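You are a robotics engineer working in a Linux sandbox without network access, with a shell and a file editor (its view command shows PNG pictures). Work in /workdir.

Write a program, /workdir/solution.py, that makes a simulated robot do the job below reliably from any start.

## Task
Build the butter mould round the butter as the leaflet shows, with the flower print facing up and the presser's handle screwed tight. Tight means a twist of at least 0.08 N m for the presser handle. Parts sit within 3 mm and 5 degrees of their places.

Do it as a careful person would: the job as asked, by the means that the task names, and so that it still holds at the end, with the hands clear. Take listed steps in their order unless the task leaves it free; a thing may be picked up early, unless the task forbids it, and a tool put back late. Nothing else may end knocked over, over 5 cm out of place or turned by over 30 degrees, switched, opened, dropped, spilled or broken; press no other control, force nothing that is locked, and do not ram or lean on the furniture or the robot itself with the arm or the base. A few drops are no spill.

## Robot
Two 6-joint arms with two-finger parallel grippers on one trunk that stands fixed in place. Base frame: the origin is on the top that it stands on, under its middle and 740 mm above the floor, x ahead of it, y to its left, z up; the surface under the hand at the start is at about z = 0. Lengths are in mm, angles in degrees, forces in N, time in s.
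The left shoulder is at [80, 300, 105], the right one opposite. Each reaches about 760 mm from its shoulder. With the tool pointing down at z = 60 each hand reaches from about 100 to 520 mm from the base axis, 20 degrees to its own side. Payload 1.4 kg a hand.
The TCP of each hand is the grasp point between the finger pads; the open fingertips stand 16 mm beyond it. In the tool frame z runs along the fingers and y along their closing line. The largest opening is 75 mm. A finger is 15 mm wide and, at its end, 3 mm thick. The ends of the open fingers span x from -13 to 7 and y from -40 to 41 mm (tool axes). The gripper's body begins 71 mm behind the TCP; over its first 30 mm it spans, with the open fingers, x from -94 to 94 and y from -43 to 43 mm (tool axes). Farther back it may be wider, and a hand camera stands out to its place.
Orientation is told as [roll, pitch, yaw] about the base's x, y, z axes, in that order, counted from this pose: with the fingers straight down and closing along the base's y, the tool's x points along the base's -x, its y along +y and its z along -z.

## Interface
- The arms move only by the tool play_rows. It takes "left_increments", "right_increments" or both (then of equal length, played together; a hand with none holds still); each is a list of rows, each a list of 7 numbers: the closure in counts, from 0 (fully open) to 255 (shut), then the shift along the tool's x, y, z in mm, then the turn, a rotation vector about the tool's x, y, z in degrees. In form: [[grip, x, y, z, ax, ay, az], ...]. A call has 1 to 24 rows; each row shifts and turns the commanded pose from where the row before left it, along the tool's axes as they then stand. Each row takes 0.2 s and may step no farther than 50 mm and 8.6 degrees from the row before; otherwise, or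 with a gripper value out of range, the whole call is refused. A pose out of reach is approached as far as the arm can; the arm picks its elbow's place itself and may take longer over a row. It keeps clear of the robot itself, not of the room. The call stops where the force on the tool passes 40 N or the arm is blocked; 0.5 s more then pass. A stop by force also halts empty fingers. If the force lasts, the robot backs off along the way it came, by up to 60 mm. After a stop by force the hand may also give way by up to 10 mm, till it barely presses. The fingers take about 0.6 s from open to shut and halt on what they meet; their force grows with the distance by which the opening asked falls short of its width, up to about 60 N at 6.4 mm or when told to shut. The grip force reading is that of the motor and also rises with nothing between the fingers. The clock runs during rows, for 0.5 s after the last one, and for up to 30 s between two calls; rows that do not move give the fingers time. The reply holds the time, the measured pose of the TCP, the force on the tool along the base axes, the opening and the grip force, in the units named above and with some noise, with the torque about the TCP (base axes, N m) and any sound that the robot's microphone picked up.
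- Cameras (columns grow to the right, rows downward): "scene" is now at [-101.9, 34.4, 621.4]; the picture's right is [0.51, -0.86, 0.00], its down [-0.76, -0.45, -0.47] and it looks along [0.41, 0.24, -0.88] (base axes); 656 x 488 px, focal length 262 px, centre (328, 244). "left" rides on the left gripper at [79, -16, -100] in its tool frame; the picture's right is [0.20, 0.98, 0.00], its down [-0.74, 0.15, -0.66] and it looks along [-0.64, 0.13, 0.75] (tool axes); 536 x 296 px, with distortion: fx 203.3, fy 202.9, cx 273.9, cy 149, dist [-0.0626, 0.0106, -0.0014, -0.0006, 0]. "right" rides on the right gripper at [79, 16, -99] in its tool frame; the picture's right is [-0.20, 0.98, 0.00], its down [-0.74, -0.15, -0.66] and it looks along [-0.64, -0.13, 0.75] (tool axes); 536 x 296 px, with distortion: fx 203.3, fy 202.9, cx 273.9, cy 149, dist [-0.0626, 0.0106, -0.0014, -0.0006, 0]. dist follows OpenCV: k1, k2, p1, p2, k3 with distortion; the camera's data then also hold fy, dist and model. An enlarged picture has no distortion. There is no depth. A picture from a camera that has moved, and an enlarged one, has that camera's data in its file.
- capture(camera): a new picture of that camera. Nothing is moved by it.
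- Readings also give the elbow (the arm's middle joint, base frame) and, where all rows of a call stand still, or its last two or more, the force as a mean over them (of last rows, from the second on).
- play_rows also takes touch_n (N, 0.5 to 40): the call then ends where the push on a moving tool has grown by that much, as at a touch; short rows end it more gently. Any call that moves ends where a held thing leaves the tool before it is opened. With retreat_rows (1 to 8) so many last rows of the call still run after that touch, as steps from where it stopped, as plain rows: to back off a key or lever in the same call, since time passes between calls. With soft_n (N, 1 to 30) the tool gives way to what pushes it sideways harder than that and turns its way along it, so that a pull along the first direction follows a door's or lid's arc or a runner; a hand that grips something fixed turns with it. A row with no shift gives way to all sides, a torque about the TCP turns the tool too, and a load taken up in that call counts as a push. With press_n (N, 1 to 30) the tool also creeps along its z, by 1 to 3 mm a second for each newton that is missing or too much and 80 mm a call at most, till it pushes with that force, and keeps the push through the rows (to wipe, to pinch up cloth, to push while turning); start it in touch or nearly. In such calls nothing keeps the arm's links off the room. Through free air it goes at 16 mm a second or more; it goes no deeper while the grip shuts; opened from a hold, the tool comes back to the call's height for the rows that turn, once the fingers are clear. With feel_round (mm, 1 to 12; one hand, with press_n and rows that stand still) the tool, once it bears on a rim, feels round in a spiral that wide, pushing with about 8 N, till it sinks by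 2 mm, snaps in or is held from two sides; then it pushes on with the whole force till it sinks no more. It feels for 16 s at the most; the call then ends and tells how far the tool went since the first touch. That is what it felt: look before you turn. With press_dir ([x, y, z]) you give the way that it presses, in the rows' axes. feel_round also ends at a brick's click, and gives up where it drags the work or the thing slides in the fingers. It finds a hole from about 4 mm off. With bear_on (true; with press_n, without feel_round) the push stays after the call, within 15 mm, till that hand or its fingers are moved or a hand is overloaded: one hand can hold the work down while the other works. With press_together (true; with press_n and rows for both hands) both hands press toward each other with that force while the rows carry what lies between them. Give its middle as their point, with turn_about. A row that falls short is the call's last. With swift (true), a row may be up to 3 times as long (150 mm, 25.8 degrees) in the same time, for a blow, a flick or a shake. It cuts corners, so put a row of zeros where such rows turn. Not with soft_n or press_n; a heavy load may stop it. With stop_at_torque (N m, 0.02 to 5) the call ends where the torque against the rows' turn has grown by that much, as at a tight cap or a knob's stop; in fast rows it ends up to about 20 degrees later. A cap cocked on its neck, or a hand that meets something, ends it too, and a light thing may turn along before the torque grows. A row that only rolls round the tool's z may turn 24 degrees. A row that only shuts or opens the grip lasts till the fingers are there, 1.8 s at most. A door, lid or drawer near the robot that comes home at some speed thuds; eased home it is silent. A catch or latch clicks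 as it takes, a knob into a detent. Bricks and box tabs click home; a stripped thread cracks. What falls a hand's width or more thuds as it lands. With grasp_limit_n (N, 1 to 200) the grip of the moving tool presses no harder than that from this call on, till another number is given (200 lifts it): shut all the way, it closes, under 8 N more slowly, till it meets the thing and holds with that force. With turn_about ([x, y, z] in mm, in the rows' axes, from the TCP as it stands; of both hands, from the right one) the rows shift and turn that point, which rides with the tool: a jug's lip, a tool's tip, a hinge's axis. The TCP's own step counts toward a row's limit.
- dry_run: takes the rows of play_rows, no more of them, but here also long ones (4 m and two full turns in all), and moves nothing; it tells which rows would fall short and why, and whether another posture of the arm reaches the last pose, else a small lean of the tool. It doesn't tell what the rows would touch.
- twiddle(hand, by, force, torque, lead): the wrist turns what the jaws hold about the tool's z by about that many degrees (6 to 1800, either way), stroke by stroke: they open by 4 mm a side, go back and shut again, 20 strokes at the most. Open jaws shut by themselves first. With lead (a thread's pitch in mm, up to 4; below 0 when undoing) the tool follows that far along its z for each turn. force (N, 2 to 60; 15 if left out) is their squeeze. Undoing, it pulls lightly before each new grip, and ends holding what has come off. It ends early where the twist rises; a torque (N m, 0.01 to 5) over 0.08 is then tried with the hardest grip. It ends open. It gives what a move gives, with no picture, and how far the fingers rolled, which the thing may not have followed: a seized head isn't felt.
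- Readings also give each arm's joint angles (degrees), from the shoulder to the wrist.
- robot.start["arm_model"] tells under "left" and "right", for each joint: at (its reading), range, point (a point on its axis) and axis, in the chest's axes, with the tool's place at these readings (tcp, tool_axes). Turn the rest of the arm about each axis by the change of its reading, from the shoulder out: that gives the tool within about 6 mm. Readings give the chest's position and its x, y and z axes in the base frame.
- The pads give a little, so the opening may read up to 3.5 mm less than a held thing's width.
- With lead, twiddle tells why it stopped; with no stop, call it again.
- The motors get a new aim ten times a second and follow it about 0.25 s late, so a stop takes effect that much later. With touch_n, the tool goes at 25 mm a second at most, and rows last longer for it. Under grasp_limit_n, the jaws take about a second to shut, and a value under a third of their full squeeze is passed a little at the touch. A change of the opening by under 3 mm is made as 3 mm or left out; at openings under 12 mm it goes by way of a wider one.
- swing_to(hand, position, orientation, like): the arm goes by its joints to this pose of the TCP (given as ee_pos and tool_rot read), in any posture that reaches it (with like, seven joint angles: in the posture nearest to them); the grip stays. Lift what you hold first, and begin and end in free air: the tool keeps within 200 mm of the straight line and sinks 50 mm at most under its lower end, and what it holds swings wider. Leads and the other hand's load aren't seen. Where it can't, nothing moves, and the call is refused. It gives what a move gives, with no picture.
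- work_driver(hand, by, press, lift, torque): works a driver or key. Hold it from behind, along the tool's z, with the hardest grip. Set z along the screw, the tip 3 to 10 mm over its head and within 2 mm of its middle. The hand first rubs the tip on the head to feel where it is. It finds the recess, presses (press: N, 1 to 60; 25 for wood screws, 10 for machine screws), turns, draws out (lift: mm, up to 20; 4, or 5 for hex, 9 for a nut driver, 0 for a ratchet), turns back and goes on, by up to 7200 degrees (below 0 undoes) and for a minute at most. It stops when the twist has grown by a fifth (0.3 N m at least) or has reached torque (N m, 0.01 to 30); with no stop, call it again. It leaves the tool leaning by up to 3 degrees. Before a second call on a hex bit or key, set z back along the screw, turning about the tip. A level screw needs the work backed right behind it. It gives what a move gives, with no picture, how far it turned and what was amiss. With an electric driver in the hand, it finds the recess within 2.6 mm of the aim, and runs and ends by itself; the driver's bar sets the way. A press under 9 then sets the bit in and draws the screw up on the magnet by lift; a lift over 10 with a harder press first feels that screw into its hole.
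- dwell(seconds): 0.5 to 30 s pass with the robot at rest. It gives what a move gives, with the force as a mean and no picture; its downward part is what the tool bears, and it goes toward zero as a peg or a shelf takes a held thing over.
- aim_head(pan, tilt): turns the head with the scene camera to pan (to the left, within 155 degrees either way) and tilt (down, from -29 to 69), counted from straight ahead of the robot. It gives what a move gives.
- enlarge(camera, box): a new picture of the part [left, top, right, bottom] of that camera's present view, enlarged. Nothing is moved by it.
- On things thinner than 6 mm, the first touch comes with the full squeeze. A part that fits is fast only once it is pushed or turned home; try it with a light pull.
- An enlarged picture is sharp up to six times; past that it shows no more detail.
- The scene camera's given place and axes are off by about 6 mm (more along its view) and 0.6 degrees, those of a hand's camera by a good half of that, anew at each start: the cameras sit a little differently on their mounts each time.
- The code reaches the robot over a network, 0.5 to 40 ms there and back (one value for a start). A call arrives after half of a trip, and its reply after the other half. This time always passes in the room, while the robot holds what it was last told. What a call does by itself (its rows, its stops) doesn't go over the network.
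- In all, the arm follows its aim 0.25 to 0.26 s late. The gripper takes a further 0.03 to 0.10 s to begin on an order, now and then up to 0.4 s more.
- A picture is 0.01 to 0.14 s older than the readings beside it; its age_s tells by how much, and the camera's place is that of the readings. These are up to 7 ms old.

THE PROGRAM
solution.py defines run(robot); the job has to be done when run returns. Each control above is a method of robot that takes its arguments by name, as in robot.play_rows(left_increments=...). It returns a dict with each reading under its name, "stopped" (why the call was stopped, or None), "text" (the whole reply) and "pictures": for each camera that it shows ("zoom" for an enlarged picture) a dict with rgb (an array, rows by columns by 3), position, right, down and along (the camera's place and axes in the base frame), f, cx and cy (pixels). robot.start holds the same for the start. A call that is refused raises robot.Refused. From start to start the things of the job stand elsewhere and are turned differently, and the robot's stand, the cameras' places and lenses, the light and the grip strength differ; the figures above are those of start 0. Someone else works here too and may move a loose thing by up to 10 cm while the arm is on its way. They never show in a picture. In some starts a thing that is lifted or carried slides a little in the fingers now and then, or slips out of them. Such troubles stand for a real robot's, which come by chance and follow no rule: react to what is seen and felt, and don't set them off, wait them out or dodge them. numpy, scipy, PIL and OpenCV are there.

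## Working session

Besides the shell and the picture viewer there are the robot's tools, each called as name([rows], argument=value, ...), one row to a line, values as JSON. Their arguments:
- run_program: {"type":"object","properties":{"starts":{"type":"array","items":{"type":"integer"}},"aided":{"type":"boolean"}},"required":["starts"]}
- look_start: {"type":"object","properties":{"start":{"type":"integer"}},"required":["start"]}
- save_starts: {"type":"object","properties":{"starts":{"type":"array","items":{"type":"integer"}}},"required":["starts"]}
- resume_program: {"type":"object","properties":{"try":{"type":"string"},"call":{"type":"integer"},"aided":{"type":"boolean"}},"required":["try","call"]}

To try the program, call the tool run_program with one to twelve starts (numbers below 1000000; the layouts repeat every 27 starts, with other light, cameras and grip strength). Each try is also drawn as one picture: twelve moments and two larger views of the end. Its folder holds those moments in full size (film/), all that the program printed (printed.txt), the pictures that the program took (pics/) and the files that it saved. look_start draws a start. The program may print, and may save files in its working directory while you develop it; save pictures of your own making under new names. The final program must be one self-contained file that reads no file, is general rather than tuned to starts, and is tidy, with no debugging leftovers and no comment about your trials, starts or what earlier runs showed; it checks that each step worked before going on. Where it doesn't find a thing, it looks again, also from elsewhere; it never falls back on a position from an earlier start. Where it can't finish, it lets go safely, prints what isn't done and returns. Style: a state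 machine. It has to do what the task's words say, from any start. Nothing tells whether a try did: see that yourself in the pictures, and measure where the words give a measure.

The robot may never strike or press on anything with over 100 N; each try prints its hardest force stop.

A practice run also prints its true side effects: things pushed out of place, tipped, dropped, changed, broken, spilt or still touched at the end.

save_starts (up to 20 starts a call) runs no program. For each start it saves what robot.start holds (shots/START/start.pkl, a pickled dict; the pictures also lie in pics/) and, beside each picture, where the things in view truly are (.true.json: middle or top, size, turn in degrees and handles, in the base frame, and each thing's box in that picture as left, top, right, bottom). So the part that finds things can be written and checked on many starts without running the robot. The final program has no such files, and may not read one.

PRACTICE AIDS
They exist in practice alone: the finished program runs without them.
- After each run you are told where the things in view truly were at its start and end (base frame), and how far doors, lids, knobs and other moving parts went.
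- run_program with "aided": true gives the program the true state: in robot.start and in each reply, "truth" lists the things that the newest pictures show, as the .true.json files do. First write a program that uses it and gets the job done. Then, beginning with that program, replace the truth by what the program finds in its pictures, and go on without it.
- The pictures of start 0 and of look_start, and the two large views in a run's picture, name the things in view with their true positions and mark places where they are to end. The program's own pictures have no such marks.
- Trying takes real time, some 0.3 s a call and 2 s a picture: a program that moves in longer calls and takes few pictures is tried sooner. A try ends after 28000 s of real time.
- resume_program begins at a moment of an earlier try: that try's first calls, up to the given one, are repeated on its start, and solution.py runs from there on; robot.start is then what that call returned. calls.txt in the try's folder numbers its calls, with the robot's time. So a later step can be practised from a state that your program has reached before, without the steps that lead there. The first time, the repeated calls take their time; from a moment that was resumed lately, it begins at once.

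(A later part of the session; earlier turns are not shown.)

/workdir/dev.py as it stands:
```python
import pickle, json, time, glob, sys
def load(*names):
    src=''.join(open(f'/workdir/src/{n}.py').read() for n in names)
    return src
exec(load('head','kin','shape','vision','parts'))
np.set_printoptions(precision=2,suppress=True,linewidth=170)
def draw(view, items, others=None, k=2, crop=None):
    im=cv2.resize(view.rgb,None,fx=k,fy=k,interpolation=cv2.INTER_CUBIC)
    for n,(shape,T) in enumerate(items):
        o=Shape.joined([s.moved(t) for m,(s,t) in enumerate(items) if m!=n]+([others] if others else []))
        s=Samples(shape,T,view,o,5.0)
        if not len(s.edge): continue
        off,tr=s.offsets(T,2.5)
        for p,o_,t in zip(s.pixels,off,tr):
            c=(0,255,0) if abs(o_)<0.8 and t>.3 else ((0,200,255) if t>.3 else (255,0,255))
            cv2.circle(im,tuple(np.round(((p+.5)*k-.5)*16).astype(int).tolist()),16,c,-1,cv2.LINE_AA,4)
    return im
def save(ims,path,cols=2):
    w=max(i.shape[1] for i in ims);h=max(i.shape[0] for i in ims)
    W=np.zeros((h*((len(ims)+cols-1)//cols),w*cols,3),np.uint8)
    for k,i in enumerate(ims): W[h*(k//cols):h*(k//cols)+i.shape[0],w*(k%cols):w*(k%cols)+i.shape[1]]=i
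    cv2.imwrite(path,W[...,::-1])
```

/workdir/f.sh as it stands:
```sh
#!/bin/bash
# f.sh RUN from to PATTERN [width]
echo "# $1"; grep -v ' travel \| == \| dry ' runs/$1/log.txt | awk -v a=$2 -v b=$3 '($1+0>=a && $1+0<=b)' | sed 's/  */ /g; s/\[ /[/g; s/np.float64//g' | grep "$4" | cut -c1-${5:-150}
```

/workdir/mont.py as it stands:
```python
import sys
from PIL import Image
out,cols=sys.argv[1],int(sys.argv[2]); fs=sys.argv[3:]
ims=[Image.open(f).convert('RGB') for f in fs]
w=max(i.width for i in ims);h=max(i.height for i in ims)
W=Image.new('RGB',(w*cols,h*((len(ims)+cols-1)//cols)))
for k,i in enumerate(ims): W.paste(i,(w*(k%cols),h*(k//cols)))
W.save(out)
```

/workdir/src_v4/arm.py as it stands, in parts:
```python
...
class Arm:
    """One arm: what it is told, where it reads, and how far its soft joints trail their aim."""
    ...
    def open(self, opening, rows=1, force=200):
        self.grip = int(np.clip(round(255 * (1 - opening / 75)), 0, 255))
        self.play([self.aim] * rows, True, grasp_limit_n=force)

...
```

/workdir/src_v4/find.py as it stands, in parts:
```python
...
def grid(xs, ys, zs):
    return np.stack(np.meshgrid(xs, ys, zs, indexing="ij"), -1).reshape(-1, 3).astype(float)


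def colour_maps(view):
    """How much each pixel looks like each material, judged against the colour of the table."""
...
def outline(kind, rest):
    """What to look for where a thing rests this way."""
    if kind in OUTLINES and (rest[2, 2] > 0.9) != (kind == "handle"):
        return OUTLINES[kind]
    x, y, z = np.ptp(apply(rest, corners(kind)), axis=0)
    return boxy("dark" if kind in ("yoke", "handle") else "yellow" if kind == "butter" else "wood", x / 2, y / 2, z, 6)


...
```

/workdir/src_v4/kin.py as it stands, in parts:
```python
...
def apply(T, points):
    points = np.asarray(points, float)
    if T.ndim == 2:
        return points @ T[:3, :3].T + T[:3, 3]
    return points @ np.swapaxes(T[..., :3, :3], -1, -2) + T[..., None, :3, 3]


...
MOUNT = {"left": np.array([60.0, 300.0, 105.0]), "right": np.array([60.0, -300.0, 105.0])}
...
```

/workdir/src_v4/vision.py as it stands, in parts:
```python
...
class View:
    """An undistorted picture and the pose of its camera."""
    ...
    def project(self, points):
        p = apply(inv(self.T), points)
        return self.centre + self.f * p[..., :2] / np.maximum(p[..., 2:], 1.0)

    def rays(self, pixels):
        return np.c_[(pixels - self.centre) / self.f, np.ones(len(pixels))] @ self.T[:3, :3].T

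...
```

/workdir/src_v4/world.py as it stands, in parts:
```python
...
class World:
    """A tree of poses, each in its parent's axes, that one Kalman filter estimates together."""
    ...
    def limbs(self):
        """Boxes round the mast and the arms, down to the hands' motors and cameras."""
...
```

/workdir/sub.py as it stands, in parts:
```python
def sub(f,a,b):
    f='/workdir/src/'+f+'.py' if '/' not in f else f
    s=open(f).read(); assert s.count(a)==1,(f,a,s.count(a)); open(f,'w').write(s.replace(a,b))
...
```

```bash
cd /workdir && cat src/find.py src/vision.py
```

```text
# ---------------------------------------------------------------- spotting things by their colour

def grid(xs, ys, zs):
    return np.stack(np.meshgrid(xs, ys, zs, indexing="ij"), -1).reshape(-1, 3).astype(float)


def colour_maps(view):
    """How much each pixel looks like each material, judged against the colour of the table."""
    logs = np.log(cv2.GaussianBlur(view.rgb.astype(np.float32), (0, 0), 0.7) + 8)
    pixels = view.project(grid(np.arange(50, 560, 10), np.arange(-600, 600, 10), [0]))
    seen = lookup(logs, pixels[view.covers(pixels)][None])[0] if view.covers(pixels).sum() > 50 else logs[::8, ::8].reshape(-1, 3)
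    plain = seen.mean(1) + 2 * (seen[:, 0] - seen[:, 2])
    logs -= np.median(seen[plain <= np.percentile(plain, 70)], 0)
    bright, red = logs.mean(2), logs[..., 0] - logs[..., 2]
    green = logs[..., 1] - (logs[..., 0] + logs[..., 2]) / 2

    def over(value, limit, width):
        return np.clip(0.5 + (value - limit) / width, 0, 1)

    warm, light = over(red, 0.25, 0.2), over(bright, 0.5, 0.3)
    yellow = warm * over(green, 0.12, 0.06) * over(bright, 0.3, 0.3)
    return {"table": (1 - warm) * (1 - light), "wood": warm * (1 - yellow), "yellow": yellow,
            "pale": warm * over(bright, 0.4, 0.3), "dark": warm * (1 - light),
            "white": (1 - warm) * light, "light": over(bright, 0.35, 0.3), "clay": warm * (1 - over(green, 0.0, 0.08))}


Outline = namedtuple("Outline", "colour inside foot top normals yaws step")


def boxy(colour, x, y, z, step, inside=None):
    """Points within a box of these half widths and height, and points just clear of its lower and upper rim."""
    u, v = np.linspace(-0.85, 0.85, 6), np.linspace(-0.7, 0.7, 3)
    normals = np.array([(0, s, 0) for s in (-1, 1) for _ in u] + [(s, 0, 0) for s in (-1, 1) for _ in v], float)
    rim = np.r_[grid(u * x, [-y], [0]), grid(u * x, [y], [0]), grid([-x, x], v * y, [0])] + normals * (4 + step / 2)
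    if inside is None:
        inside = grid(u * x, v * y, [0.1 * z, 0.9 * z])
    return Outline(colour, inside, rim, rim + z * UP, normals, np.arange(0, 180, min(np.degrees(step / x), 15)), step)


def potty(colour, foot, top, z):
    ring = np.c_[circle(0, 0, 1), np.zeros(16)]
    inside = np.r_[ring * 0.9 * foot, ring * 0.9 * top + z * UP, ring * 0.45 * (foot + top) + z / 2 * UP]
    return Outline(colour, inside, ring * (foot + 15), ring * (top + 15) + z * UP, ring, [0], 10)


def sheet():
    face = grid(np.linspace(-195, 195, 9), [0], [8, 20, 120, 240])
    face[:, 1] = 96 - 0.51 * face[:, 2]
    rim = np.r_[grid(np.linspace(-195, 195, 9), [110], [0]), grid([-228, 228], [94, 85], [8])]
    return Outline("white", face, rim, rim, 0 * rim, np.arange(45, 136, 3), 12)


def outline(kind, rest):
    """What to look for where a thing rests this way."""
    if kind in OUTLINES and (rest[2, 2] > 0.9) != (kind == "handle"):
        return OUTLINES[kind]
    x, y, z = np.ptp(apply(rest, corners(kind)), axis=0)
    return boxy("dark" if kind in ("yoke", "handle") else "yellow" if kind == "butter" else "wood", x / 2, y / 2, z, 6)


OUTLINES = {
    "leaflet": sheet(), "crock": potty("clay", 80, 100, 193), "bowl": potty("light", 80, 150, 85),
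    "base": boxy("wood", 130, 70, 25, 12), "rack": boxy("wood", 97, 58, 80, 12),
    "butter": boxy("yellow", 52, 23.5, 48, 7), "saucer": boxy("white", 75, 45, 10, 9),
    "plate": boxy("pale", 54, 25, 12, 7), "presser": boxy("pale", 54, 25, 15, 7),
    "yoke": boxy("dark", 51, 7, 42, 5, np.r_[grid(np.linspace(-45, 45, 8), [0], [27, 38]), grid([-45, 45], [0], [6, 16])]),
    "handle": boxy("dark", 24, 16, 32, 5, grid([-18, -6, 6, 18], [-9, 0, 9], [17])),
}


def spot(kind, o, view, hidden, most, around=None, reach=0.0):
    """The likeliest places of an outline on the table, with scores; pixels that known things cover count for little."""
    maps = view.maps
    own, free = maps[o.colour] * (1 - hidden), np.maximum(maps["table"], 0.8 * hidden)
    if kind == "crock":
        free = 1 - own
    own = np.maximum(own, 0.35 * hidden)
    places = grid(np.arange(-110, 780, o.step), np.arange(-900, 900, o.step), [0])
    if around is not None:
        places = places[np.linalg.norm(places[:, :2] - around[:2], axis=1) < reach]
    pixels = view.project(places + o.inside[:, 2].mean() * UP)
    places = places[view.covers(pixels) & (cv2.blur(own, (7, 7))[tuple(np.clip(pixels, 0, view.size - 1).astype(int).T[::-1])] > 0.4)]
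    if not len(places):
        return []

    def scores(places, yaw):
        R = turn("z", yaw)[:3, :3]
        facing = (view.T[:3, 3] - places) @ (o.normals @ R.T).T > (o.foot * o.normals).sum(1)
        rim = places[:, None] + np.where(facing[..., None], o.foot @ R.T, o.top @ R.T)
        within = lookup(own, view.project(places[:, None] + o.inside @ R.T)).mean(1)
        return within * within * lookup(free, view.project(rim)).mean(1)

    table = np.array([np.concatenate([scores(part, yaw) for part in np.array_split(places, len(places) // 8000 + 1)])
                      for yaw in o.yaws])
    found = []
    while len(found) < most and table.max() > 0.12:
        k, i = np.unravel_index(table.argmax(), table.shape)
        found.append((float(table[k, i]), flat(*places[i, :2], o.yaws[k])))
        table[:, np.linalg.norm(places - places[i], axis=1) < max(3 * o.step, 25)] = 0
    return found


def cover(view, corners, grow=1):
    """A mask of the pixels within the hulls of these sets of points."""
    mask = np.zeros(view.rgb.shape[:2], np.float32)
    for points in corners:
        if (apply(inv(view.T), points)[:, 2] > 5).all():
            hull = cv2.convexHull(np.clip(view.project(points), -3000, 3000).round().astype(np.int32))
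            cv2.fillConvexPoly(mask, hull, 1.0)
    return cv2.dilate(mask, np.ones((2 * grow + 1,) * 2, np.uint8))


# ---------------------------------------------------------------- fitting shapes to pictures

class View:
    """An undistorted picture and the pose of its camera."""

    def __init__(self, picture, T=None):
        rgb = np.ascontiguousarray(picture["rgb"])
        self.f, self.centre = picture["f"], np.array([picture["cx"], picture["cy"]]) - 0.5
        self.size = np.array(rgb.shape[1::-1])
        if picture.get("dist") is not None:
            lens = np.array([[self.f, 0, self.centre[0]], [0, picture["fy"], self.centre[1]], [0, 0, 1]])
            ideal = lens.copy()
            ideal[1, 1] = self.f
            rgb = cv2.undistort(rgb, lens, np.array(picture["dist"], float), None, ideal)
        self.rgb = rgb
        self.T = camera_pose(picture) if T is None else T
        self.colour = tint_of(rgb)
        self.slopes = {}

    def project(self, points):
        p = apply(inv(self.T), points)
        return self.centre + self.f * p[..., :2] / np.maximum(p[..., 2:], 1.0)

    def rays(self, pixels):
        return np.c_[(pixels - self.centre) / self.f, np.ones(len(pixels))] @ self.T[:3, :3].T

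    def covers(self, pixels, border=3):
        return ((pixels > border) & (pixels < self.size - 1 - border)).all(-1)

    def gradient(self, blur, pixels, normals):
        """The change of colour across the picture along the normals, scaled to a step's height."""
        if blur not in self.slopes:
            soft = cv2.GaussianBlur(self.colour, (0, 0), blur) * np.float32(2.5 * np.hypot(blur, 1.0) / 8)
            self.slopes[blur] = cv2.Sobel(soft, -1, 1, 0), cv2.Sobel(soft, -1, 0, 1)
        gx, gy = (lookup(g, pixels) for g in self.slopes[blur])
        return gx * normals[:, None, :1].astype(np.float32) + gy * normals[:, None, 1:].astype(np.float32)


def camera_pose(picture):
    axes = np.c_[picture["right"], picture["down"], picture["along"]]
    return pose(Rotation.from_matrix(axes).as_matrix(), picture["position"])


def lookup(image, pixels):
    pixels = pixels.astype(np.float32)
    return cv2.remap(image, pixels[..., 0], pixels[..., 1], cv2.INTER_LINEAR, borderMode=cv2.BORDER_CONSTANT)


def adjoint(T):
    """Carries a small motion (mm, degrees) from the axes of T into the axes that T is given in."""
    R, p = T[:3, :3], T[:3, 3]
    return np.block([[R, np.radians(np.cross(p, R.T).T)], [np.zeros((3, 3)), R]])


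def spread(sigmas, T=np.eye(4)):
    """The covariance of independent errors that act along and about the axes of T."""
    A = adjoint(T) * np.asarray(sigmas, float)
    return A @ A.T


class Samples:
    """Points on the edges of a shape that a view shows, with the step in colour to expect across each."""

    def __init__(self, shape, T, view, others, spacing):
        self.view = view
        placed = shape.moved(T)
        eye = view.T[:3, 3]
        a, b, n1, n2 = placed.edges.transpose(1, 0, 2)
        front1, front2 = ((eye - a) * n1).sum(1) > 0, ((eye - a) * n2).sum(1) > 0
        shown = (front1 != front2) | (placed.creased & front1)
        length = np.linalg.norm(b - a, axis=1)
        depth = np.maximum(np.linalg.norm((a + b) / 2 - eye, axis=1), 40.0)
        count = np.where(shown, np.ceil(length * view.f / depth / spacing), 0).astype(int)
        edge = np.repeat(np.arange(len(a)), count)
        along = (np.arange(len(edge)) - np.repeat(np.cumsum(count) - count, count) + 0.5) / count[edge]
        way = (b - a)[edge] / length[edge, None]
        points = a[edge] + way * (along * length[edge])[:, None]
        pixels = view.project(points)
        tangent = (view.project(points + 0.1 * way) - pixels) * 10
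        stretch = np.linalg.norm(tangent, axis=1) + 1e-9
        normals = np.c_[tangent[:, 1], -tangent[:, 0]] / stretch[:, None]
        weight = np.minimum(stretch * length[edge] / count[edge] / spacing, 1.5)
        keep = view.covers(pixels) & ((points - eye) @ view.T[:3, 2] > 20)
        edge, points, pixels, normals, weight = (v[keep] for v in (edge, points, pixels, normals, weight))
        keep = np.zeros(len(edge), bool)
        step = np.zeros((len(edge), 3))
        if len(edge):
            scene = Shape.joined([placed, others])
            distance = (points - eye) @ view.T[:3, 2]
            clear = (n1 + n2)[edge] * 0.35
            keep = scene.cast(eye, points + clear - eye)[0] > 0.995
            (reach1, tint1), (reach2, tint2) = (scene.cast(eye, view.rays(pixels + s * normals)) for s in (2.0, -2.0))
            for s in (3.5, -3.5):
                keep &= others.cast(eye, view.rays(pixels + s * normals))[0] > distance - 3
            step = np.where(placed.contrast[edge].any(1)[:, None], placed.contrast[edge], tint1 - tint2)
            weight = weight * np.where(np.linalg.norm(step, axis=1) > 15, 1.0, 0.5)
        self.edge, self.pixels, self.normals, self.weight = (v[keep] for v in (edge, pixels, normals, weight))
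        self.points = apply(inv(T), points[keep])
        height = np.linalg.norm(step[keep], axis=1)
        self.unsigned = np.interp(height, [15, 30, 60], [1, 0.7, 0]).astype(np.float32)
        self.scale = view.f / np.linalg.norm(points[keep] - eye, axis=1)
        self.step = (step[keep] / np.maximum(height, 1)[:, None]).astype(np.float32)

    def response(self, pixels, blur):
        """How much each place looks like the sample's edge, in steps of colour."""
        g = self.view.gradient(blur, pixels, self.normals)
        size = np.sqrt((g * g).sum(2))
        agree = (g * self.step[:, None]).sum(2)
        return np.clip(1.5 * agree, self.unsigned[:, None] * size, size)

    def motion(self, T):
        """Pixels per mm and per degree that the samples move with the shape."""
        here = self.view.project(apply(T, self.points))
        return np.stack([(self.view.project(apply(T @ twist(d), self.points)) - here) * 100 for d in np.eye(6) / 100], -1)

    def offsets(self, T, reach):
        """The distance along each normal to the edge in the picture, and how far to trust it."""
        way = np.arange(-reach - 1, reach + 1.01, 0.5)
        here = self.view.project(apply(T, self.points))
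        line = here[:, None] + self.normals[:, None] * way[None, :, None]
        side = (self.normals[:, ::-1] * [1.3, -1.3])[:, None]
        profile = sum(self.response(line + k * side, 0.8) for k in (-1, 0, 1)) / 3
        mid, before, after = profile[:, 1:-1], profile[:, :-2], profile[:, 2:]
        merit = (mid >= before) * (mid > after) * mid / (mid + 25) * np.exp(-0.5 * (way[1:-1] / (0.7 * reach)) ** 2)
        rows, best = np.arange(len(here)), merit.argmax(1)
        m, b, a = mid[rows, best], before[rows, best], after[rows, best]
        offset = way[best + 1] + 0.25 * (a - b) / np.maximum(2 * m - a - b, 1e-6)
        trust = np.where(merit[rows, best] > 0, m * m / (m * m + 15.0 ** 2), 0)
        return np.where(trust > 0, offset, 0), trust


Fit = namedtuple("Fit", "T cov support amount weakest")


def refine(shape, T, prior, cov, view, others, reaches):
    """Draw the shape's edges onto those in the picture, held by what was known before; a whole edge may be a little off."""
    known = np.linalg.inv(cov + 1e-8 * np.eye(6))
    for reach in reaches:
        s = Samples(shape, T, view, others, 7.0)
        if not len(s.edge):
            return Fit(T, cov, 0.0, 0.0, 0.0)
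        J = (s.motion(T) * s.normals[:, :, None]).sum(1)
        noise = (0.7 + 0.2 * reach) ** 2 + np.bincount(s.edge, s.weight)[s.edge] * (0.15 * s.scale) ** 2
        reach = np.hypot(reach, 0.6 * s.scale.mean())
        for _ in range(2):
            offset, trust = s.offsets(T, reach)
            away, move = untwist(inv(prior) @ T), np.zeros(6)
            for scale in np.array([0.6, 0.4, 0.3, 0.25]) * reach:
                w = s.weight * trust / (1 + ((offset - J @ move) / scale) ** 2) ** 2 / noise
                info = known + J.T @ (w[:, None] * J)
                move = np.linalg.solve(info, J.T @ (w * offset) - known @ away)
            T = T @ twist(move)
    met = s.weight * trust * np.exp(-0.5 * ((offset - J @ move) / np.hypot(1.2, 0.3 * s.scale)) ** 2)
    borne, due = (J[:, :3].T @ (w[:, None] * J[:, :3]) + 3 * np.mean(J[:, :3] ** 2) * np.eye(3) for w in (met, s.weight))
    weakest = np.linalg.eigvals(np.linalg.solve(due, borne)).real.min()
    return Fit(T, np.linalg.inv(info), met.sum() / s.weight.sum(), s.weight.sum(), weakest)


def guesses(shape, T, cov, view, others, most):
    """The likeliest poses on a grid along the three ways in which the picture is least sure."""
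    s = Samples(shape, T, view, others, 7.0)
    if len(s.edge) > 160:
        s = Samples(shape, T, view, others, 7.0 * len(s.edge) / 160)
    if len(s.edge) < 8:
        return [T]
    root = np.linalg.cholesky(cov + 1e-8 * np.eye(6))
    motion = s.motion(T) @ root
    _, size, ways = np.linalg.svd(motion.reshape(-1, 6) / np.sqrt(len(s.edge)), full_matrices=False)
    blur = float(np.clip(np.round((125 * size[:3].prod() / 6000) ** (1 / 3) / 1.5), 1.5, 6))
    axes = [np.linspace(-2.8, 2.8, 2 * min(int(2.8 * v / (1.5 * blur)) + 1, 20) + 1) for v in size[:3]]
    grid = np.stack(np.meshgrid(*axes, indexing="ij"), -1).reshape(-1, 3)
    grid = grid[np.linalg.norm(grid, axis=1) < 3.2]
    moves = grid @ ways[:3]
    r = s.response(s.pixels[:, None] + (motion @ moves.T).transpose(0, 2, 1), blur)
    score = s.weight @ (r / (r + 30)) / s.weight.sum() - 0.004 * (grid ** 2).sum(1)
    found, top = [], score.max()
    while len(found) < most and score.max() > 0.8 * top - 0.01:
        best = score.argmax()
        found.append(T @ twist(root @ moves[best]))
        score[np.linalg.norm((grid - grid[best]) * size[:3], axis=1) < 4 * blur] = -1
    return found


def fit(shape, T, cov, view, others, tries):
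    """The pose of a shape that is near T, with covariance cov in its own axes."""
    doubt = np.sqrt(np.trace(cov[:3, :3]) + np.trace(cov[3:, 3:]) / 3) * view.f / max(np.linalg.norm((T - view.T)[:3, 3]), 80)
    if tries and doubt > 3:
        rough = [refine(shape, start, T, cov, view, others, (9, 5, 3)) for start in guesses(shape, T, cov, view, others, tries)]
        start = max(rough, key=lambda f: f.support * np.sqrt(f.amount)).T
    else:
        start = refine(shape, T, T, cov, view, others, (np.clip(2.5 * doubt, 4, 10),)).T
    return refine(shape, start, T, cov, view, others, (4, 2.5))
```

```bash
cd /workdir && ./f.sh 029_start40 452 466 'LEG\|note\|identify presser\|SETB' 130 | head -8; grep ' travel ' runs/029_start40/log.txt | awk '$1>=451' | head -2; ls runs/029_start38/pics | grep scene | head -4; python3 mont.py tmp/a.png 2 runs/029_start40/ov/0454.jpg runs/029_start38/pics/$(ls runs/029_start38/pics | grep 'scene.png' | sed -n 2p) runs/029_start47/ov/0730.jpg runs/029_start47/ov/0731.jpg
```

```text
# 029_start40
 454 480 note r presser 0.29 0.09 55 2.68 [-0.17 2.6 0.2 0.19 0.03 -0.03] False
 454 480 note r presser 0.34 0.27 57 0.10 [-3.6 2.69 0.06 0.01 0. -0.12] False
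 454 480 SETBACK the presser is gone
 461 485 identify presser [37. -669.] 0.45 0.88 7.73 True
 461 485 LEG presser right presser lean 15.00 [-2.59 0. 22.14] 0.29 [441.35 -197.67 87.9 ]
 464 490 note r presser 0.33 0.26 57 0.37 [-0.96 -0.15 0.34 0.01 0.06 0.02] False
 464 490 note r presser 0.33 0.26 57 0.01 [-1.2 -0.18 0.03 0.01 0. 0.1 ] False
 452   475 travel right [-92.92  16.14  90.26  59.45   3.49 -17.28] 1
 455   482 travel right [-135.   60.   25.   30.    0.    0.] 1
000_scene.json
000_scene.png
019_scene.json
019_scene.png
```

View /workdir/tmp/a.png

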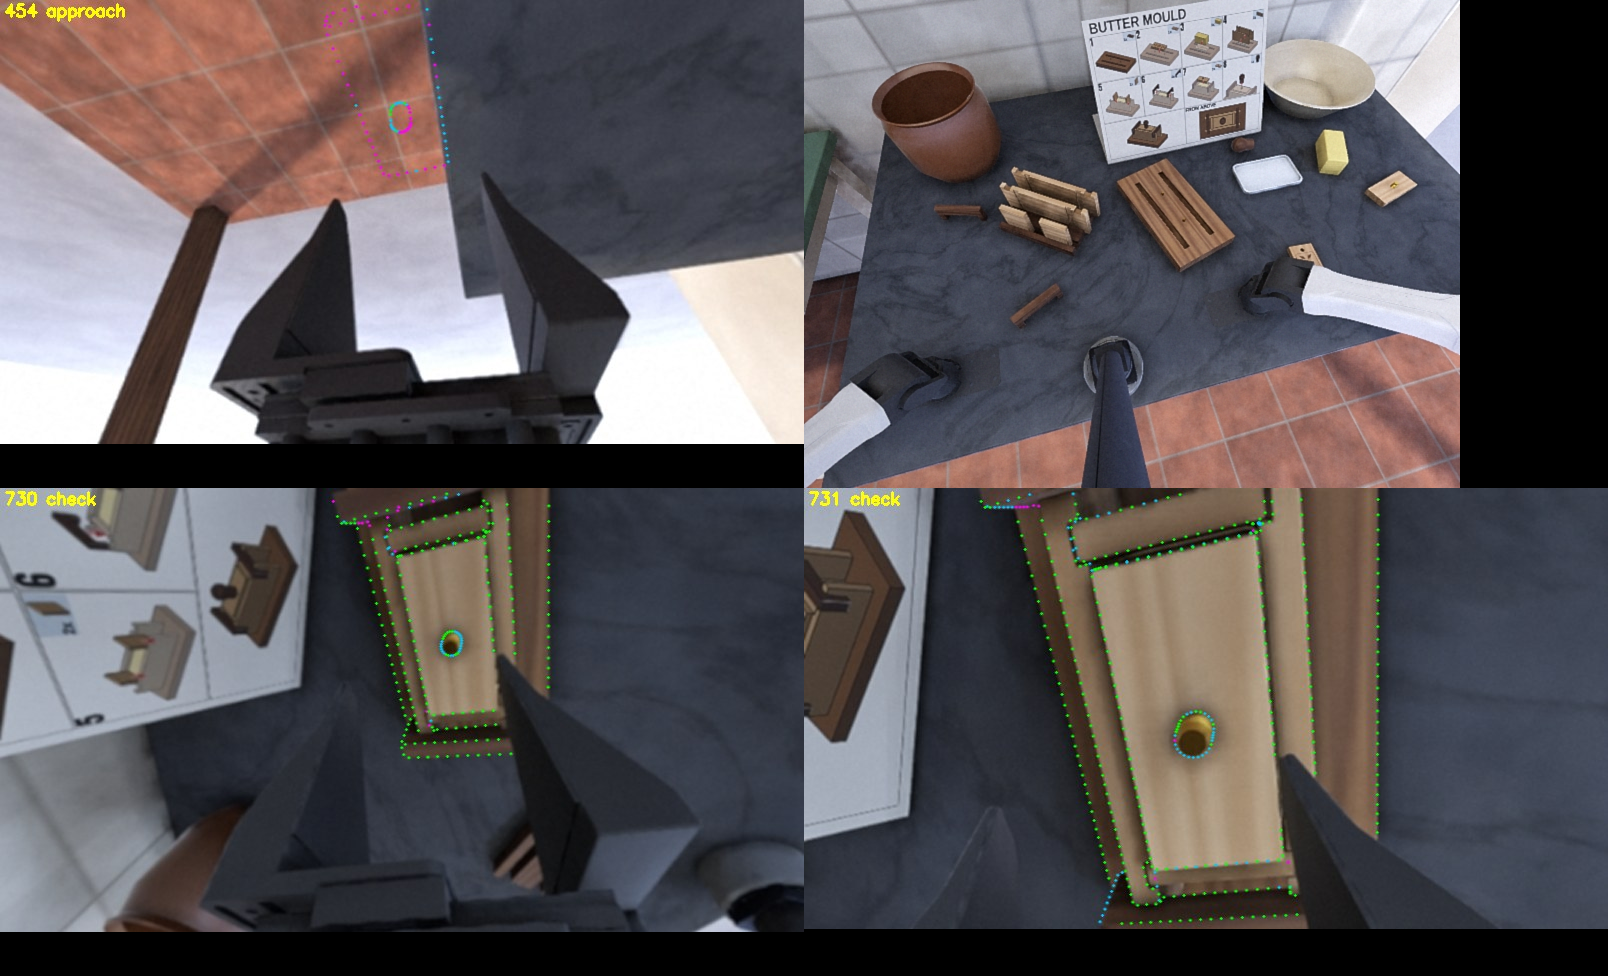

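```bash
cd /workdir
for d in runs/028* runs/029_start{39,41,42,43,45,46,48,49}; do echo -n "${d#*start} "; grep ' stroke ' $d/log.txt | sed 's/[],[]//g' | awk '{printf "%.1f/%d:%d,%d,%d ", $4,$5,$6*100,$7*100,$8*100}'; echo; done; ls runs/029_start42/ck | tail -8 | tr '\n' ' '; cat tmp/p1.py; ./f.sh 029_start40 12 28 'identify' 110; python3 mont.py tmp/a.png 1 runs/029_start40/pics/$(ls runs/029_start40/pics | grep 'scene.png' | sed -n 2p)
```

```text
37 9.0/120:3,5,5 7.1/140:1,7,5 6.8/140:7,4,7 5.2/140:7,8,6 4.7/140:6,7,7 3.6/140:7,5,7 2.8/140:11,6,5 1.9/140:5,7,17 0.2/140:26,31,19 
44 9.8/110:6,9,7 4.4/140:9,6,6 7.0/20:5,9,7 6.9/140:5,8,7 6.5/20:6,7,7 6.3/130:6,6,7 6.0/140:6,10,1 4.3/140:7,3,4 3.6/140:5,8,9 1.4/140:5,9,32 -3.1/140:25,14,27 
39 9.8/130:8,6,7 6.8/140:8,8,7 7.3/140:5,8,6 6.7/140:4,10,11 5.7/140:6,4,5 0.9/140:9,10,8 1.4/130:9,8,5 2.0/140:0,5,20 1.5/140:28,34,12 
41 9.3/120:8,5,5 7.4/140:10,5,4 8.0/20:4,7,3 6.6/140:7,8,4 5.3/140:4,5,5 5.1/140:2,5,6 3.0/140:8,9,2 0.8/140:7,6,7 0.8/140:7,13,19 3.1/140:27,-2,5 
42 9.7/140:7,9,7 9.1/140:6,2,9 7.9/140:6,7,-1 5.7/140:4,9,6 4.9/130:2,7,5 2.8/140:8,1,4 1.5/90:4,8,9 2.1/60:5,5,3 1.6/20:6,7,9 -0.9/140:4,20,33 -0.5/140:24,19,24 
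43 8.6/130:6,7,7 8.2/130:9,4,4 4.5/140:7,0,2 5.8/140:5,4,7 4.6/130:6,6,6 4.6/140:5,7,5 0.4/140:6,7,4 0.7/140:7,4,19 0.2/140:18,28,18 
45 9.8/140:9,9,5 9.9/140:3,6,3 8.8/140:4,5,2 7.7/140:7,2,2 5.1/140:10,8,5 4.2/140:10,5,4 2.1/140:5,9,3 2.3/140:4,12,27 1.3/140:26,22,46 
46 9.1/140:5,7,3 6.2/140:3,5,9 7.0/20:4,3,5 10.3/140:6,6,5 6.4/140:2,5,1 1.6/140:7,4,2 4.4/140:6,3,5 0.4/140:6,6,4 2.0/20:3,6,2 1.3/140:10,26,28 0.3/140:17,30,28 
48 10.1/100:5,4,8 5.7/130:9,7,9 4.9/140:9,10,4 5.9/140:7,10,1 5.0/140:8,11,3 -1.7/140:11,7,7 2.4/20:3,3,7 2.1/140:4,7,3 4.9/130:9,7,17 -3.6/140:27,23,38 -1.9/20:25,36,31 
49 10.0/80:9,8,4 10.0/130:2,6,4 8.7/130:10,5,5 10.0/130:5,9,6 4.3/130:7,8,4 4.1/130:11,8,5 -0.5/140:6,5,4 1.8/20:3,7,6 2.5/130:4,5,6 -0.1/140:16,22,41 0.8/20:27,22,28 
0766.pkl 0771.pkl 0777.pkl 0782.pkl 0786.pkl 0798.pkl 0807.pkl 0816.pkl exec(open('dev.py').read()); exec(load('find','arm','world','eyes','plan'))
KIND={'butter mould base':'base','flower print plate':'plate','chilled butter block':'butter','grooved side board':'side','end board':'end','clamping yoke':'yoke','presser plate':'presser','presser handle':'handle','milk setting bowl':'bowl','butter saucer':'saucer','leaflet':'leaflet','board rack':'rack','cream crock':'crock'}
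def truth_world(n):
    class R: start=pickle.load(open(f'shots/{n}/start.pkl','rb'))
    arms={s:Arm(R,s) for s in MOUNT}; w=World(arms,R.start); seen=set(); c=0
    for f in glob.glob(f'shots/{n}/pics/*.true.json'):
        for x in json.load(open(f))['things']:
            k=KIND[x['name']]; key=(k,*x['centre'])
            if key in seen or k in('side','end'): continue
            seen.add(key); T=flat(*x['centre'][:2],x['yaw']+{'yoke':90,'handle':-90,'leaflet':180}.get(k,0))
            if k=='yoke': c+=1; k=f'yoke {c}'
            w.put(k,T@(LYING if k=='handle' else shift(z=x['foot_top_z'][0]+3*(k=='base'))),np.eye(6))
    for b,T in IN_RACK.items(): w.put(b,T,np.eye(6),'rack')
    return w
free=lambda p:(p[:,0]>60).all() and (np.abs(p[:,1])<500).all()
if __name__=='__main__':
  for n in [int(a) for a in sys.argv[1:]] or range(27):
    w=truth_world(n); out=[]; t0=time.time(); busy=None; filled=set(); done=set()
    for kind in ('plate','butter','side','side','end','end','yoke','yoke','presser','handle'):
        names=[m for m in w.things() if kind_of(m)==kind and m not in done]
        goals={g:w.pose('base')@T for g,T in PLACES.items() if kind_of(g)==kind and g not in filled}
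        if not names: out.append(kind[:2]+':?'); continue
        s=kind[:2]+':'
        for _ in range(4):
            leg=choose_leg(w,names,goals,busy,free,lambda s,q:True)
            if leg is None: s+='NONE'; g=list(goals)[0]; w.put(names[0],PLACES[g],np.eye(6),'base'); filled.add(g); done.add(names[0]); break
            busy=leg.side; G=leg.grip.T; lean=np.degrees(np.arctan2(-G[2,0],-G[2,2]))
            s+=f"{leg.side[0]}{lean:.0f}"+('o' if kind not in('side','handle') and abs(G[0,3])>12 else '')+('e' if leg.grip.width==58 else 'c' if kind=='side' and leg.grip.depth<12 else '')
            if leg.goal: s+=f'({leg.cost:.0f})' if leg.cost>3 else ''; w.put(leg.name,PLACES[leg.goal],np.eye(6),'base'); filled.add(leg.goal); done.add(leg.name); break
            s+='>'; w.put(leg.name,leg.place,np.eye(6))
        out.append(s)
    print(n,' '.join(out),f'{time.time()-t0:.0f}s',flush=True)
# 029_start40
 16 28 identify base [442. -204.] 0.86 1.06 0.62 True
 17 28 identify rack [238. -12.] 0.81 1.99 1.26 True
 18 28 identify butter [338. -571.] 0.98 0.37 0.95 True
 19 28 identify plate [163. -494.] 0.95 0.76 1.07 True
 20 28 identify presser [37. -669.] 0.54 0.68 0.88 True
 21 28 identify yoke 1 [440. -15.] 0.79 0.52 0.29 True
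 22 28 identify yoke 2 [390. 115.] 0.75 0.58 0.08 True
 23 28 identify handle [290. -395.] 0.86 0.34 5.60 True
```

View /workdir/tmp/a.png

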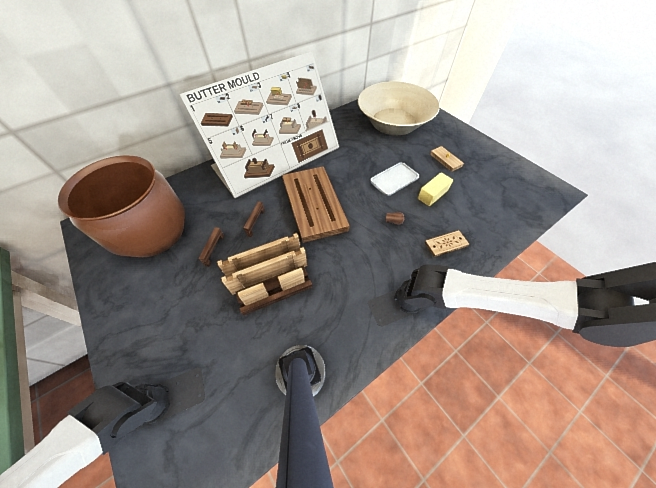

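```bash
cd /workdir && cat sub.py && cat src/kin.py | sed -n 1,200p && grep -n 'def \|^[A-Z]' src/shape.py && cat tmp/s1.py | head -40
```

```text
def sub(f,a,b):
    f='/workdir/src/'+f+'.py' if '/' not in f else f
    s=open(f).read(); assert s.count(a)==1,(f,a,s.count(a)); open(f,'w').write(s.replace(a,b))
def between(f,a,b,new):
    f='/workdir/src/'+f+'.py'; s=open(f).read(); assert s.count(a)==1,(f,a,s.count(a)); i=s.index(a); j=s.index(b,i+1) if b else len(s)
    open(f,'w').write(s[:i]+new+s[j:])
import numpy as np
from scipy.spatial.transform import Rotation

UP = np.array([0.0, 0.0, 1.0])


def pose(rot=None, pos=(0, 0, 0)):
    T = np.eye(4)
    if rot is not None:
        T[:3, :3] = rot
    T[:3, 3] = pos
    return T


def shift(x=0.0, y=0.0, z=0.0):
    return pose(None, (x, y, z))


def turn(axis, degrees):
    c, s = np.cos(np.radians(degrees)), np.sin(np.radians(degrees))
    i, j = {"x": (1, 2), "y": (2, 0), "z": (0, 1)}[axis]
    T = np.zeros(np.shape(degrees) + (4, 4)) + np.eye(4)
    T[..., i, i], T[..., i, j], T[..., j, i], T[..., j, j] = c, -s, s, c
    return T


def flat(x, y, yaw, z=0.0):
    return shift(x, y, z) @ turn("z", yaw)


def inv(T):
    return pose(T[:3, :3].T, -T[:3, :3].T @ T[:3, 3])


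def apply(T, points):
    points = np.asarray(points, float)
    if T.ndim == 2:
        return points @ T[:3, :3].T + T[:3, 3]
    return points @ np.swapaxes(T[..., :3, :3], -1, -2) + T[..., None, :3, 3]


def rotvec(T):
    return np.degrees(Rotation.from_matrix(T[:3, :3]).as_rotvec())


def twist(v):
    return pose(Rotation.from_rotvec(np.radians(v[3:6])).as_matrix(), v[:3])


def untwist(T):
    return np.r_[T[:3, 3], rotvec(T)]


def yaw_of(T):
    return np.degrees(np.arctan2(T[1, 0], T[0, 0]))


def wrap(angle, period=360.0):
    return (angle + period / 2) % period - period / 2


def blend(A, B, t):
    return A @ twist(untwist(inv(A) @ B) * t)


DOWN = turn("y", 180)
MOUNT = {"left": np.array([60.0, 300.0, 105.0]), "right": np.array([60.0, -300.0, 105.0])}
SHOULDER, UPPER, FORE, BEND, LINK = 20.0, 264.0, 252.24, 13.76, 74.0
CRANK = np.array([44.0, 0.0, 166.3])
LOW = np.array([-140.0, -88.0, 22.0, -88.0, -80.0, -118.0])
HIGH = np.array([140.0, 118.0, 165.0, 88.0, 80.0, 118.0])


def frames(side, q):
    """Frames of upper arm, forearm, wrist link and tool, for one or many sets of joint angles."""
    q = np.moveaxis(np.asarray(q, float), -1, 0)
    upper = pose(None, MOUNT[side]) @ turn("z", q[0]) @ shift(SHOULDER) @ turn("y", q[1])
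    fore = upper @ shift(z=UPPER) @ turn("y", q[2] - BEND)
    link = fore @ shift(z=FORE) @ turn("y", q[3] + BEND)
    tool = link @ shift(z=LINK) @ turn("x", -q[4]) @ turn("z", q[5]) @ shift(*CRANK)
    return upper, fore, link, tool


def forward(side, q):
    return frames(side, q)[-1]


def inverse(side, T):
    """Joint angles for one or many tool poses; beyond the arm's length the elbow comes out past its stop."""
    R = T[..., :3, :3]
    w = T[..., :3, 3] - R @ CRANK - MOUNT[side]
    heading = np.arctan2(w[..., 1], w[..., 0])
    R = turn("z", -np.degrees(heading))[..., :3, :3] @ R
    swing = np.arcsin(np.clip(R[..., 1, 2], -1, 1))
    pitch = np.arctan2(R[..., 0, 2], R[..., 2, 2]) % (2 * np.pi)
    r = np.hypot(w[..., 0], w[..., 1]) - SHOULDER - LINK * np.sin(pitch)
    z = w[..., 2] - LINK * np.cos(pitch)
    c = np.clip((r * r + z * z - UPPER ** 2 - FORE ** 2) / (2 * UPPER * FORE), -1, 1)
    elbow = np.arccos(c)
    lift = np.arctan2(r, z) - np.arctan2(FORE * np.sin(elbow), UPPER + FORE * c)
    normal = R[..., 0, :] * np.cos(pitch)[..., None] - R[..., 2, :] * np.sin(pitch)[..., None]
    roll = np.arctan2(-normal[..., 1], normal[..., 0])
    q = np.degrees(np.stack([heading, lift, elbow, pitch - lift - elbow, swing, roll], -1))
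    return q + [0, 0, BEND, -BEND, 0, 0]


def leeway(q, daring=0.0):
    """Degrees to the nearest end of a joint's useful range, or to where the hand may fold back on to the upper arm."""
    fold = 166 + daring - 11 * np.cos(np.radians(q[..., 5])) - 0.35 * q[..., 3] - q[..., 2]
    return np.minimum(np.minimum(q - LOW, HIGH - q).min(-1), fold)


def tool_pose(reply, side):
    rot = Rotation.from_euler("xyz", reply[side + "_tool_rot"], degrees=True).as_matrix()
    return pose(rot @ DOWN[:3, :3], reply[side + "_ee_pos"])
5:COLOURS = {"table": (78, 80, 92), "hand": (62, 64, 76), "base": (182, 125, 88), "pale": (222, 180, 132),
8:COLOUR_AXES = np.array([[0.33, 0.45, 0.22], [0.6, 0.0, -0.6], [-0.45, 0.9, -0.45]], np.float32)
11:def tint_of(rgb):
18:TINT = {name: tint_of(rgb) for name, rgb in COLOURS.items()}
21:def box_planes(b):
27:def prism_planes(bottom, top):
43:    def __init__(self):
49:    def solid(self, planes, colour):
54:    def lines(self, edges, creased=True, contrast=(0, 0, 0)):
62:    def block(self, colour, box, cuts=(), hollows=(), bevel=0.2):
99:    def rounded(self, colour, box, radius):
107:    def lathe(self, colour, profile, at=(0, 0), facets=24):
114:        def spun(v, k, origin=(0, 0)):
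130:    def prism(self, colour, bottom, top, outlined=True):
137:    def marking(self, outline, z, inside, outside):
143:    def moved(self, T):
154:    def joined(shapes):
160:    def cast(self, origin, rays):
179:def circle(x, y, radius, corners=16):
exec(open('dev.py').read()); exec(load('find','arm','world','eyes'))
KIND={'butter mould base':'base','flower print plate':'plate','chilled butter block':'butter','grooved side board':'side','end board':'end','clamping yoke':'yoke','presser plate':'presser','presser handle':'handle','milk setting bowl':'bowl','butter saucer':'saucer','leaflet':'leaflet','board rack':'rack','cream crock':'crock'}
def trace(*a):
    if len(sys.argv)>1: print('   ',*[round(x,2) if isinstance(x,float) else x for x in a])
class Fake:
    def __init__(s,n):
        s.S=pickle.load(open(f'runs/008_start{n}/shots.pkl','rb')); s.start=pickle.load(open(f'shots/{n}/start.pkl','rb')); s.r=s.S['wide']
    def capture(s,camera): return s.r
    def enlarge(s,camera,box):
        w=s.r['pictures']['scene']; k=656/(box[2]-box[0]); out=np.zeros((488,656,3),np.uint8)
        z=dict(w,f=w['f']*k,cx=(w['cx']-box[0])*k,cy=(w['cy']-box[1])*k)
        for i in range(3):
            for j in range(3):
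                t=s.S[i,j]; a=z['f']/t['f']
                M=np.array([[a,0,z['cx']-.5-a*(t['cx']-.5)],[0,a,z['cy']-.5-a*(t['cy']-.5)]])
                m=cv2.warpAffine(np.ones((488,656),np.uint8),M,(656,488),flags=cv2.INTER_NEAREST); m=cv2.dilate(m,np.ones((3,3),np.uint8))>0
                out[m]=cv2.warpAffine(t['rgb'],M,(656,488),flags=cv2.INTER_CUBIC,borderMode=cv2.BORDER_REPLICATE)[m]
        z['rgb']=out; return dict(s.r,pictures={'zoom':z})
if __name__=='__main__':
  for n in [int(a) for a in sys.argv[1:]] or (0,8,9,13,14,17,22,24):
    t0=time.time(); r=Fake(n); arms={s:Arm(r,s) for s in MOUNT}; w=World(arms,r.start); e=Eyes(r,w)
    arms['left'].q=np.array([135.,45,35,60,0,0]);arms['right'].q=np.array([-135.,45,35,60,0,0]); e.survey()
    out=[]
    for x in json.load(open(f'shots/{n}/pics/000_scene.true.json'))['things']:
        k=KIND[x['name']]; c=[(np.linalg.norm(e.middle(m)[:2]-x['centre'][:2]),m) for m in w.things() if kind_of(m)==k]
        if k in('side','end'): continue
        if not c: out.append(k+':MISSING'); continue
        d,m=min(c); T=w.pose(m)@(inv(LYING) if k=='handle' else np.eye(4))
        out.append(f"{k}:{d:.0f}/{wrap(yaw_of(T)-x['yaw']-(90 if k=='yoke' else 0),360 if k in('rack','handle') else 180):.0f}")
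    print(n,' '.join(out),f'{time.time()-t0:.0f}s')
    pickle.dump((w.value,w.parent),open(f'tmp/survey{n}.pkl','wb'))
```

```bash
cd /workdir && python3 - <<'E'
from sub import *
sub('find','''def cover(view, corners, grow=1):''','''def table_top(view, hidden):
    """A mask of the table's top with all that stands within its outline."""
    bare = cv2.morphologyEx(np.uint8(view.maps["table"] - hidden > 0.9), cv2.MORPH_OPEN, np.ones((7, 7), np.uint8))
    _, labels, stats, _ = cv2.connectedComponentsWithStats(bare)
    areas = np.r_[0, stats[1:, cv2.CC_STAT_AREA]]
    hull = cv2.convexHull(np.argwhere(areas[labels] >= 0.1 * areas.max())[:, ::-1].astype(np.int32))
    return cv2.fillConvexPoly(np.zeros(bare.shape, np.float32), hull, 1.0)


def cover(view, corners, grow=1):''')
E
cat > tmp/t1.py <<'E'
exec(open('dev.py').read()); exec(load('find','arm','world','eyes'))
from PIL import Image
def pic(f):
    d=json.load(open(f[:-4]+'.json')); d['rgb']=np.array(Image.open(f).convert('RGB')); return d
if __name__=='__main__':
  ims=[]
  for r in sorted(glob.glob('runs/029_*')):
    class R: start=pickle.load(open('shots/0/start.pkl','rb'))
    arms={s:Arm(R,s) for s in MOUNT}; w=World(arms,R.start)
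    arms['left'].q=np.array([135.,60,25,30,0,0]);arms['right'].q=np.array([-135.,60,25,30,0,0])
    v=View(pic(sorted(glob.glob(r+'/pics/*scene.png'))[1])); v.maps=colour_maps(v)
    hid=cover(v,[apply(T, grid(*np.reshape(box, (3, 2)))) for T, box in w.limbs()])
    m=table_top(v,hid); ims.append(cv2.resize((v.rgb*(0.45+0.55*m[...,None])+hid[...,None]*[0,0,40]).clip(0,255).astype(np.uint8),(328,244),interpolation=cv2.INTER_AREA))
  Image.fromarray(np.vstack([np.hstack(ims[i:i+4]) for i in (0,4,8)])).save('tmp/a.png')
E
python3 tmp/t1.py
```

```text
(no output)
```

View /workdir/tmp/a.png

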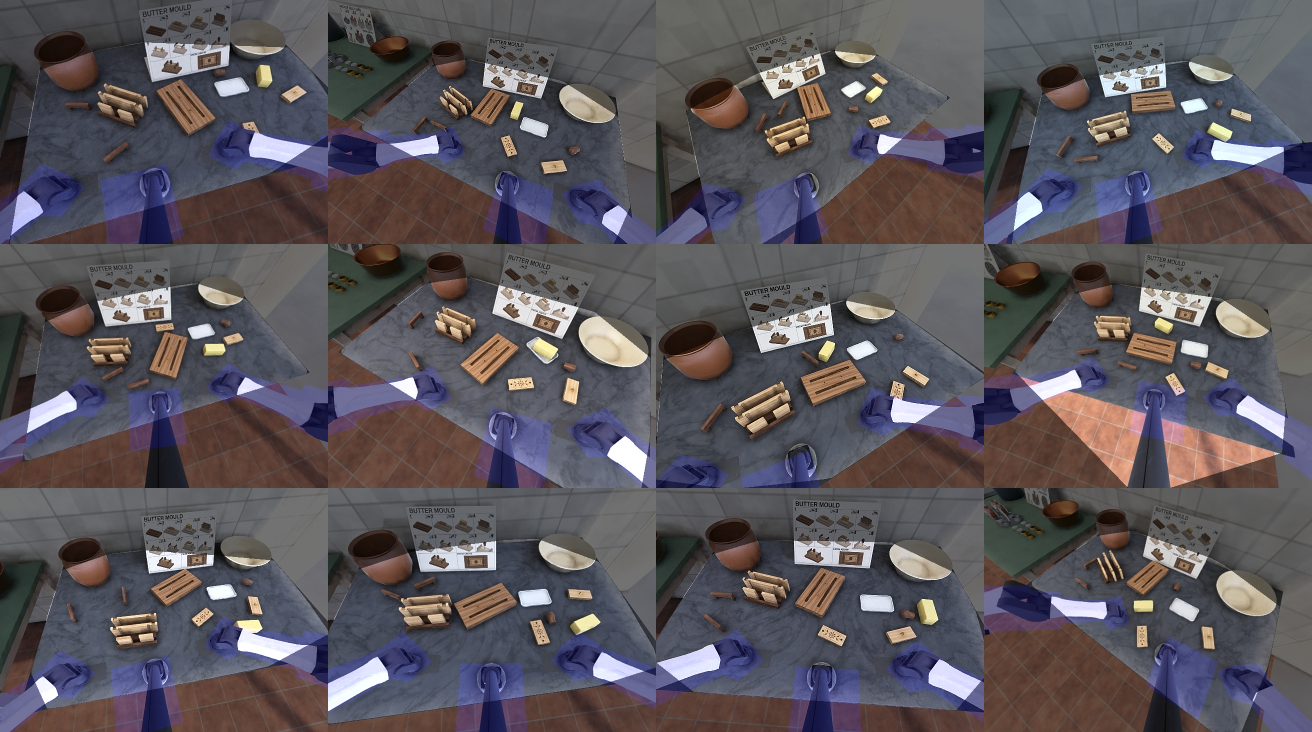

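```bash
cd /workdir && cat > tmp/t2.py <<'E'
exec(open('tmp/t1.py').read().split("if __name__")[0])
for r in sorted(glob.glob('runs/029_*')):
    v=View(pic(sorted(glob.glob(r+'/pics/*scene.png'))[1])); m=colour_maps(v); dark=(m['wood']<0.3)&(v.rgb.mean(2)<110)
    x=v.project(np.zeros(3))[0]; y0=int(v.project(np.zeros(3))[1]); out=[]
    row=dark[484]; lab,n=__import__('scipy.ndimage').ndimage.label(row); segs=[np.where(lab==k)[0] for k in range(1,n+1)]; segs=[s for s in segs if len(s)>25]
    s=min(segs,key=lambda s:abs(s.mean()-x)); ray=v.rays(np.array([[s.mean(),484.]]))[0]; d=30*v.f/len(s)
    print(r[-2:],v.T[:3,3].round(),len(s),[(v.T[:3,3]+ray*d*k).round() for k in (1,1.3)])
E
python3 tmp/t2.py
```

```text
38 [-93. -17. 623.] 68 [array([-112.,   -5.,  445.]), array([-118.,   -1.,  392.])]
39 [-91.  27. 628.] 55 [array([-115.,   -1.,  442.]), array([-123.,   -9.,  386.])]
40 [-92. -28. 628.] 56 [array([-114.,   -6.,  438.]), array([-121.,    1.,  381.])]
41 [-89. -20. 628.] 55 [array([-118.,   -1.,  438.]), array([-126.,    4.,  382.])]
42 [-96.  -7. 619.] 86 [array([-131.,   -5.,  502.]), array([-142.,   -5.,  467.])]
43 [-92.  18. 624.] 63 [array([-115.,    1.,  442.]), array([-122.,   -4.,  387.])]
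45 [-86. -27. 634.] 310 [array([-79., -12., 596.]), array([-77.,  -7., 584.])]
46 [-98.  10. 618.] 84 [array([-138.,    3.,  502.]), array([-151.,    1.,  467.])]
47 [-90. -16. 626.] 58 [array([-116.,   -3.,  435.]), array([-124.,    1.,  378.])]
48 [-88.  -1. 626.] 52 [array([-113.,   -2.,  402.]), array([-121.,   -3.,  335.])]
49 [-88.   5. 627.] 60 [array([-104.,    6.,  429.]), array([-109.,    6.,  370.])]
60 [-101.   32.  621.] 76 [array([-130.,    3.,  491.]), array([-139.,   -6.,  452.])]
```

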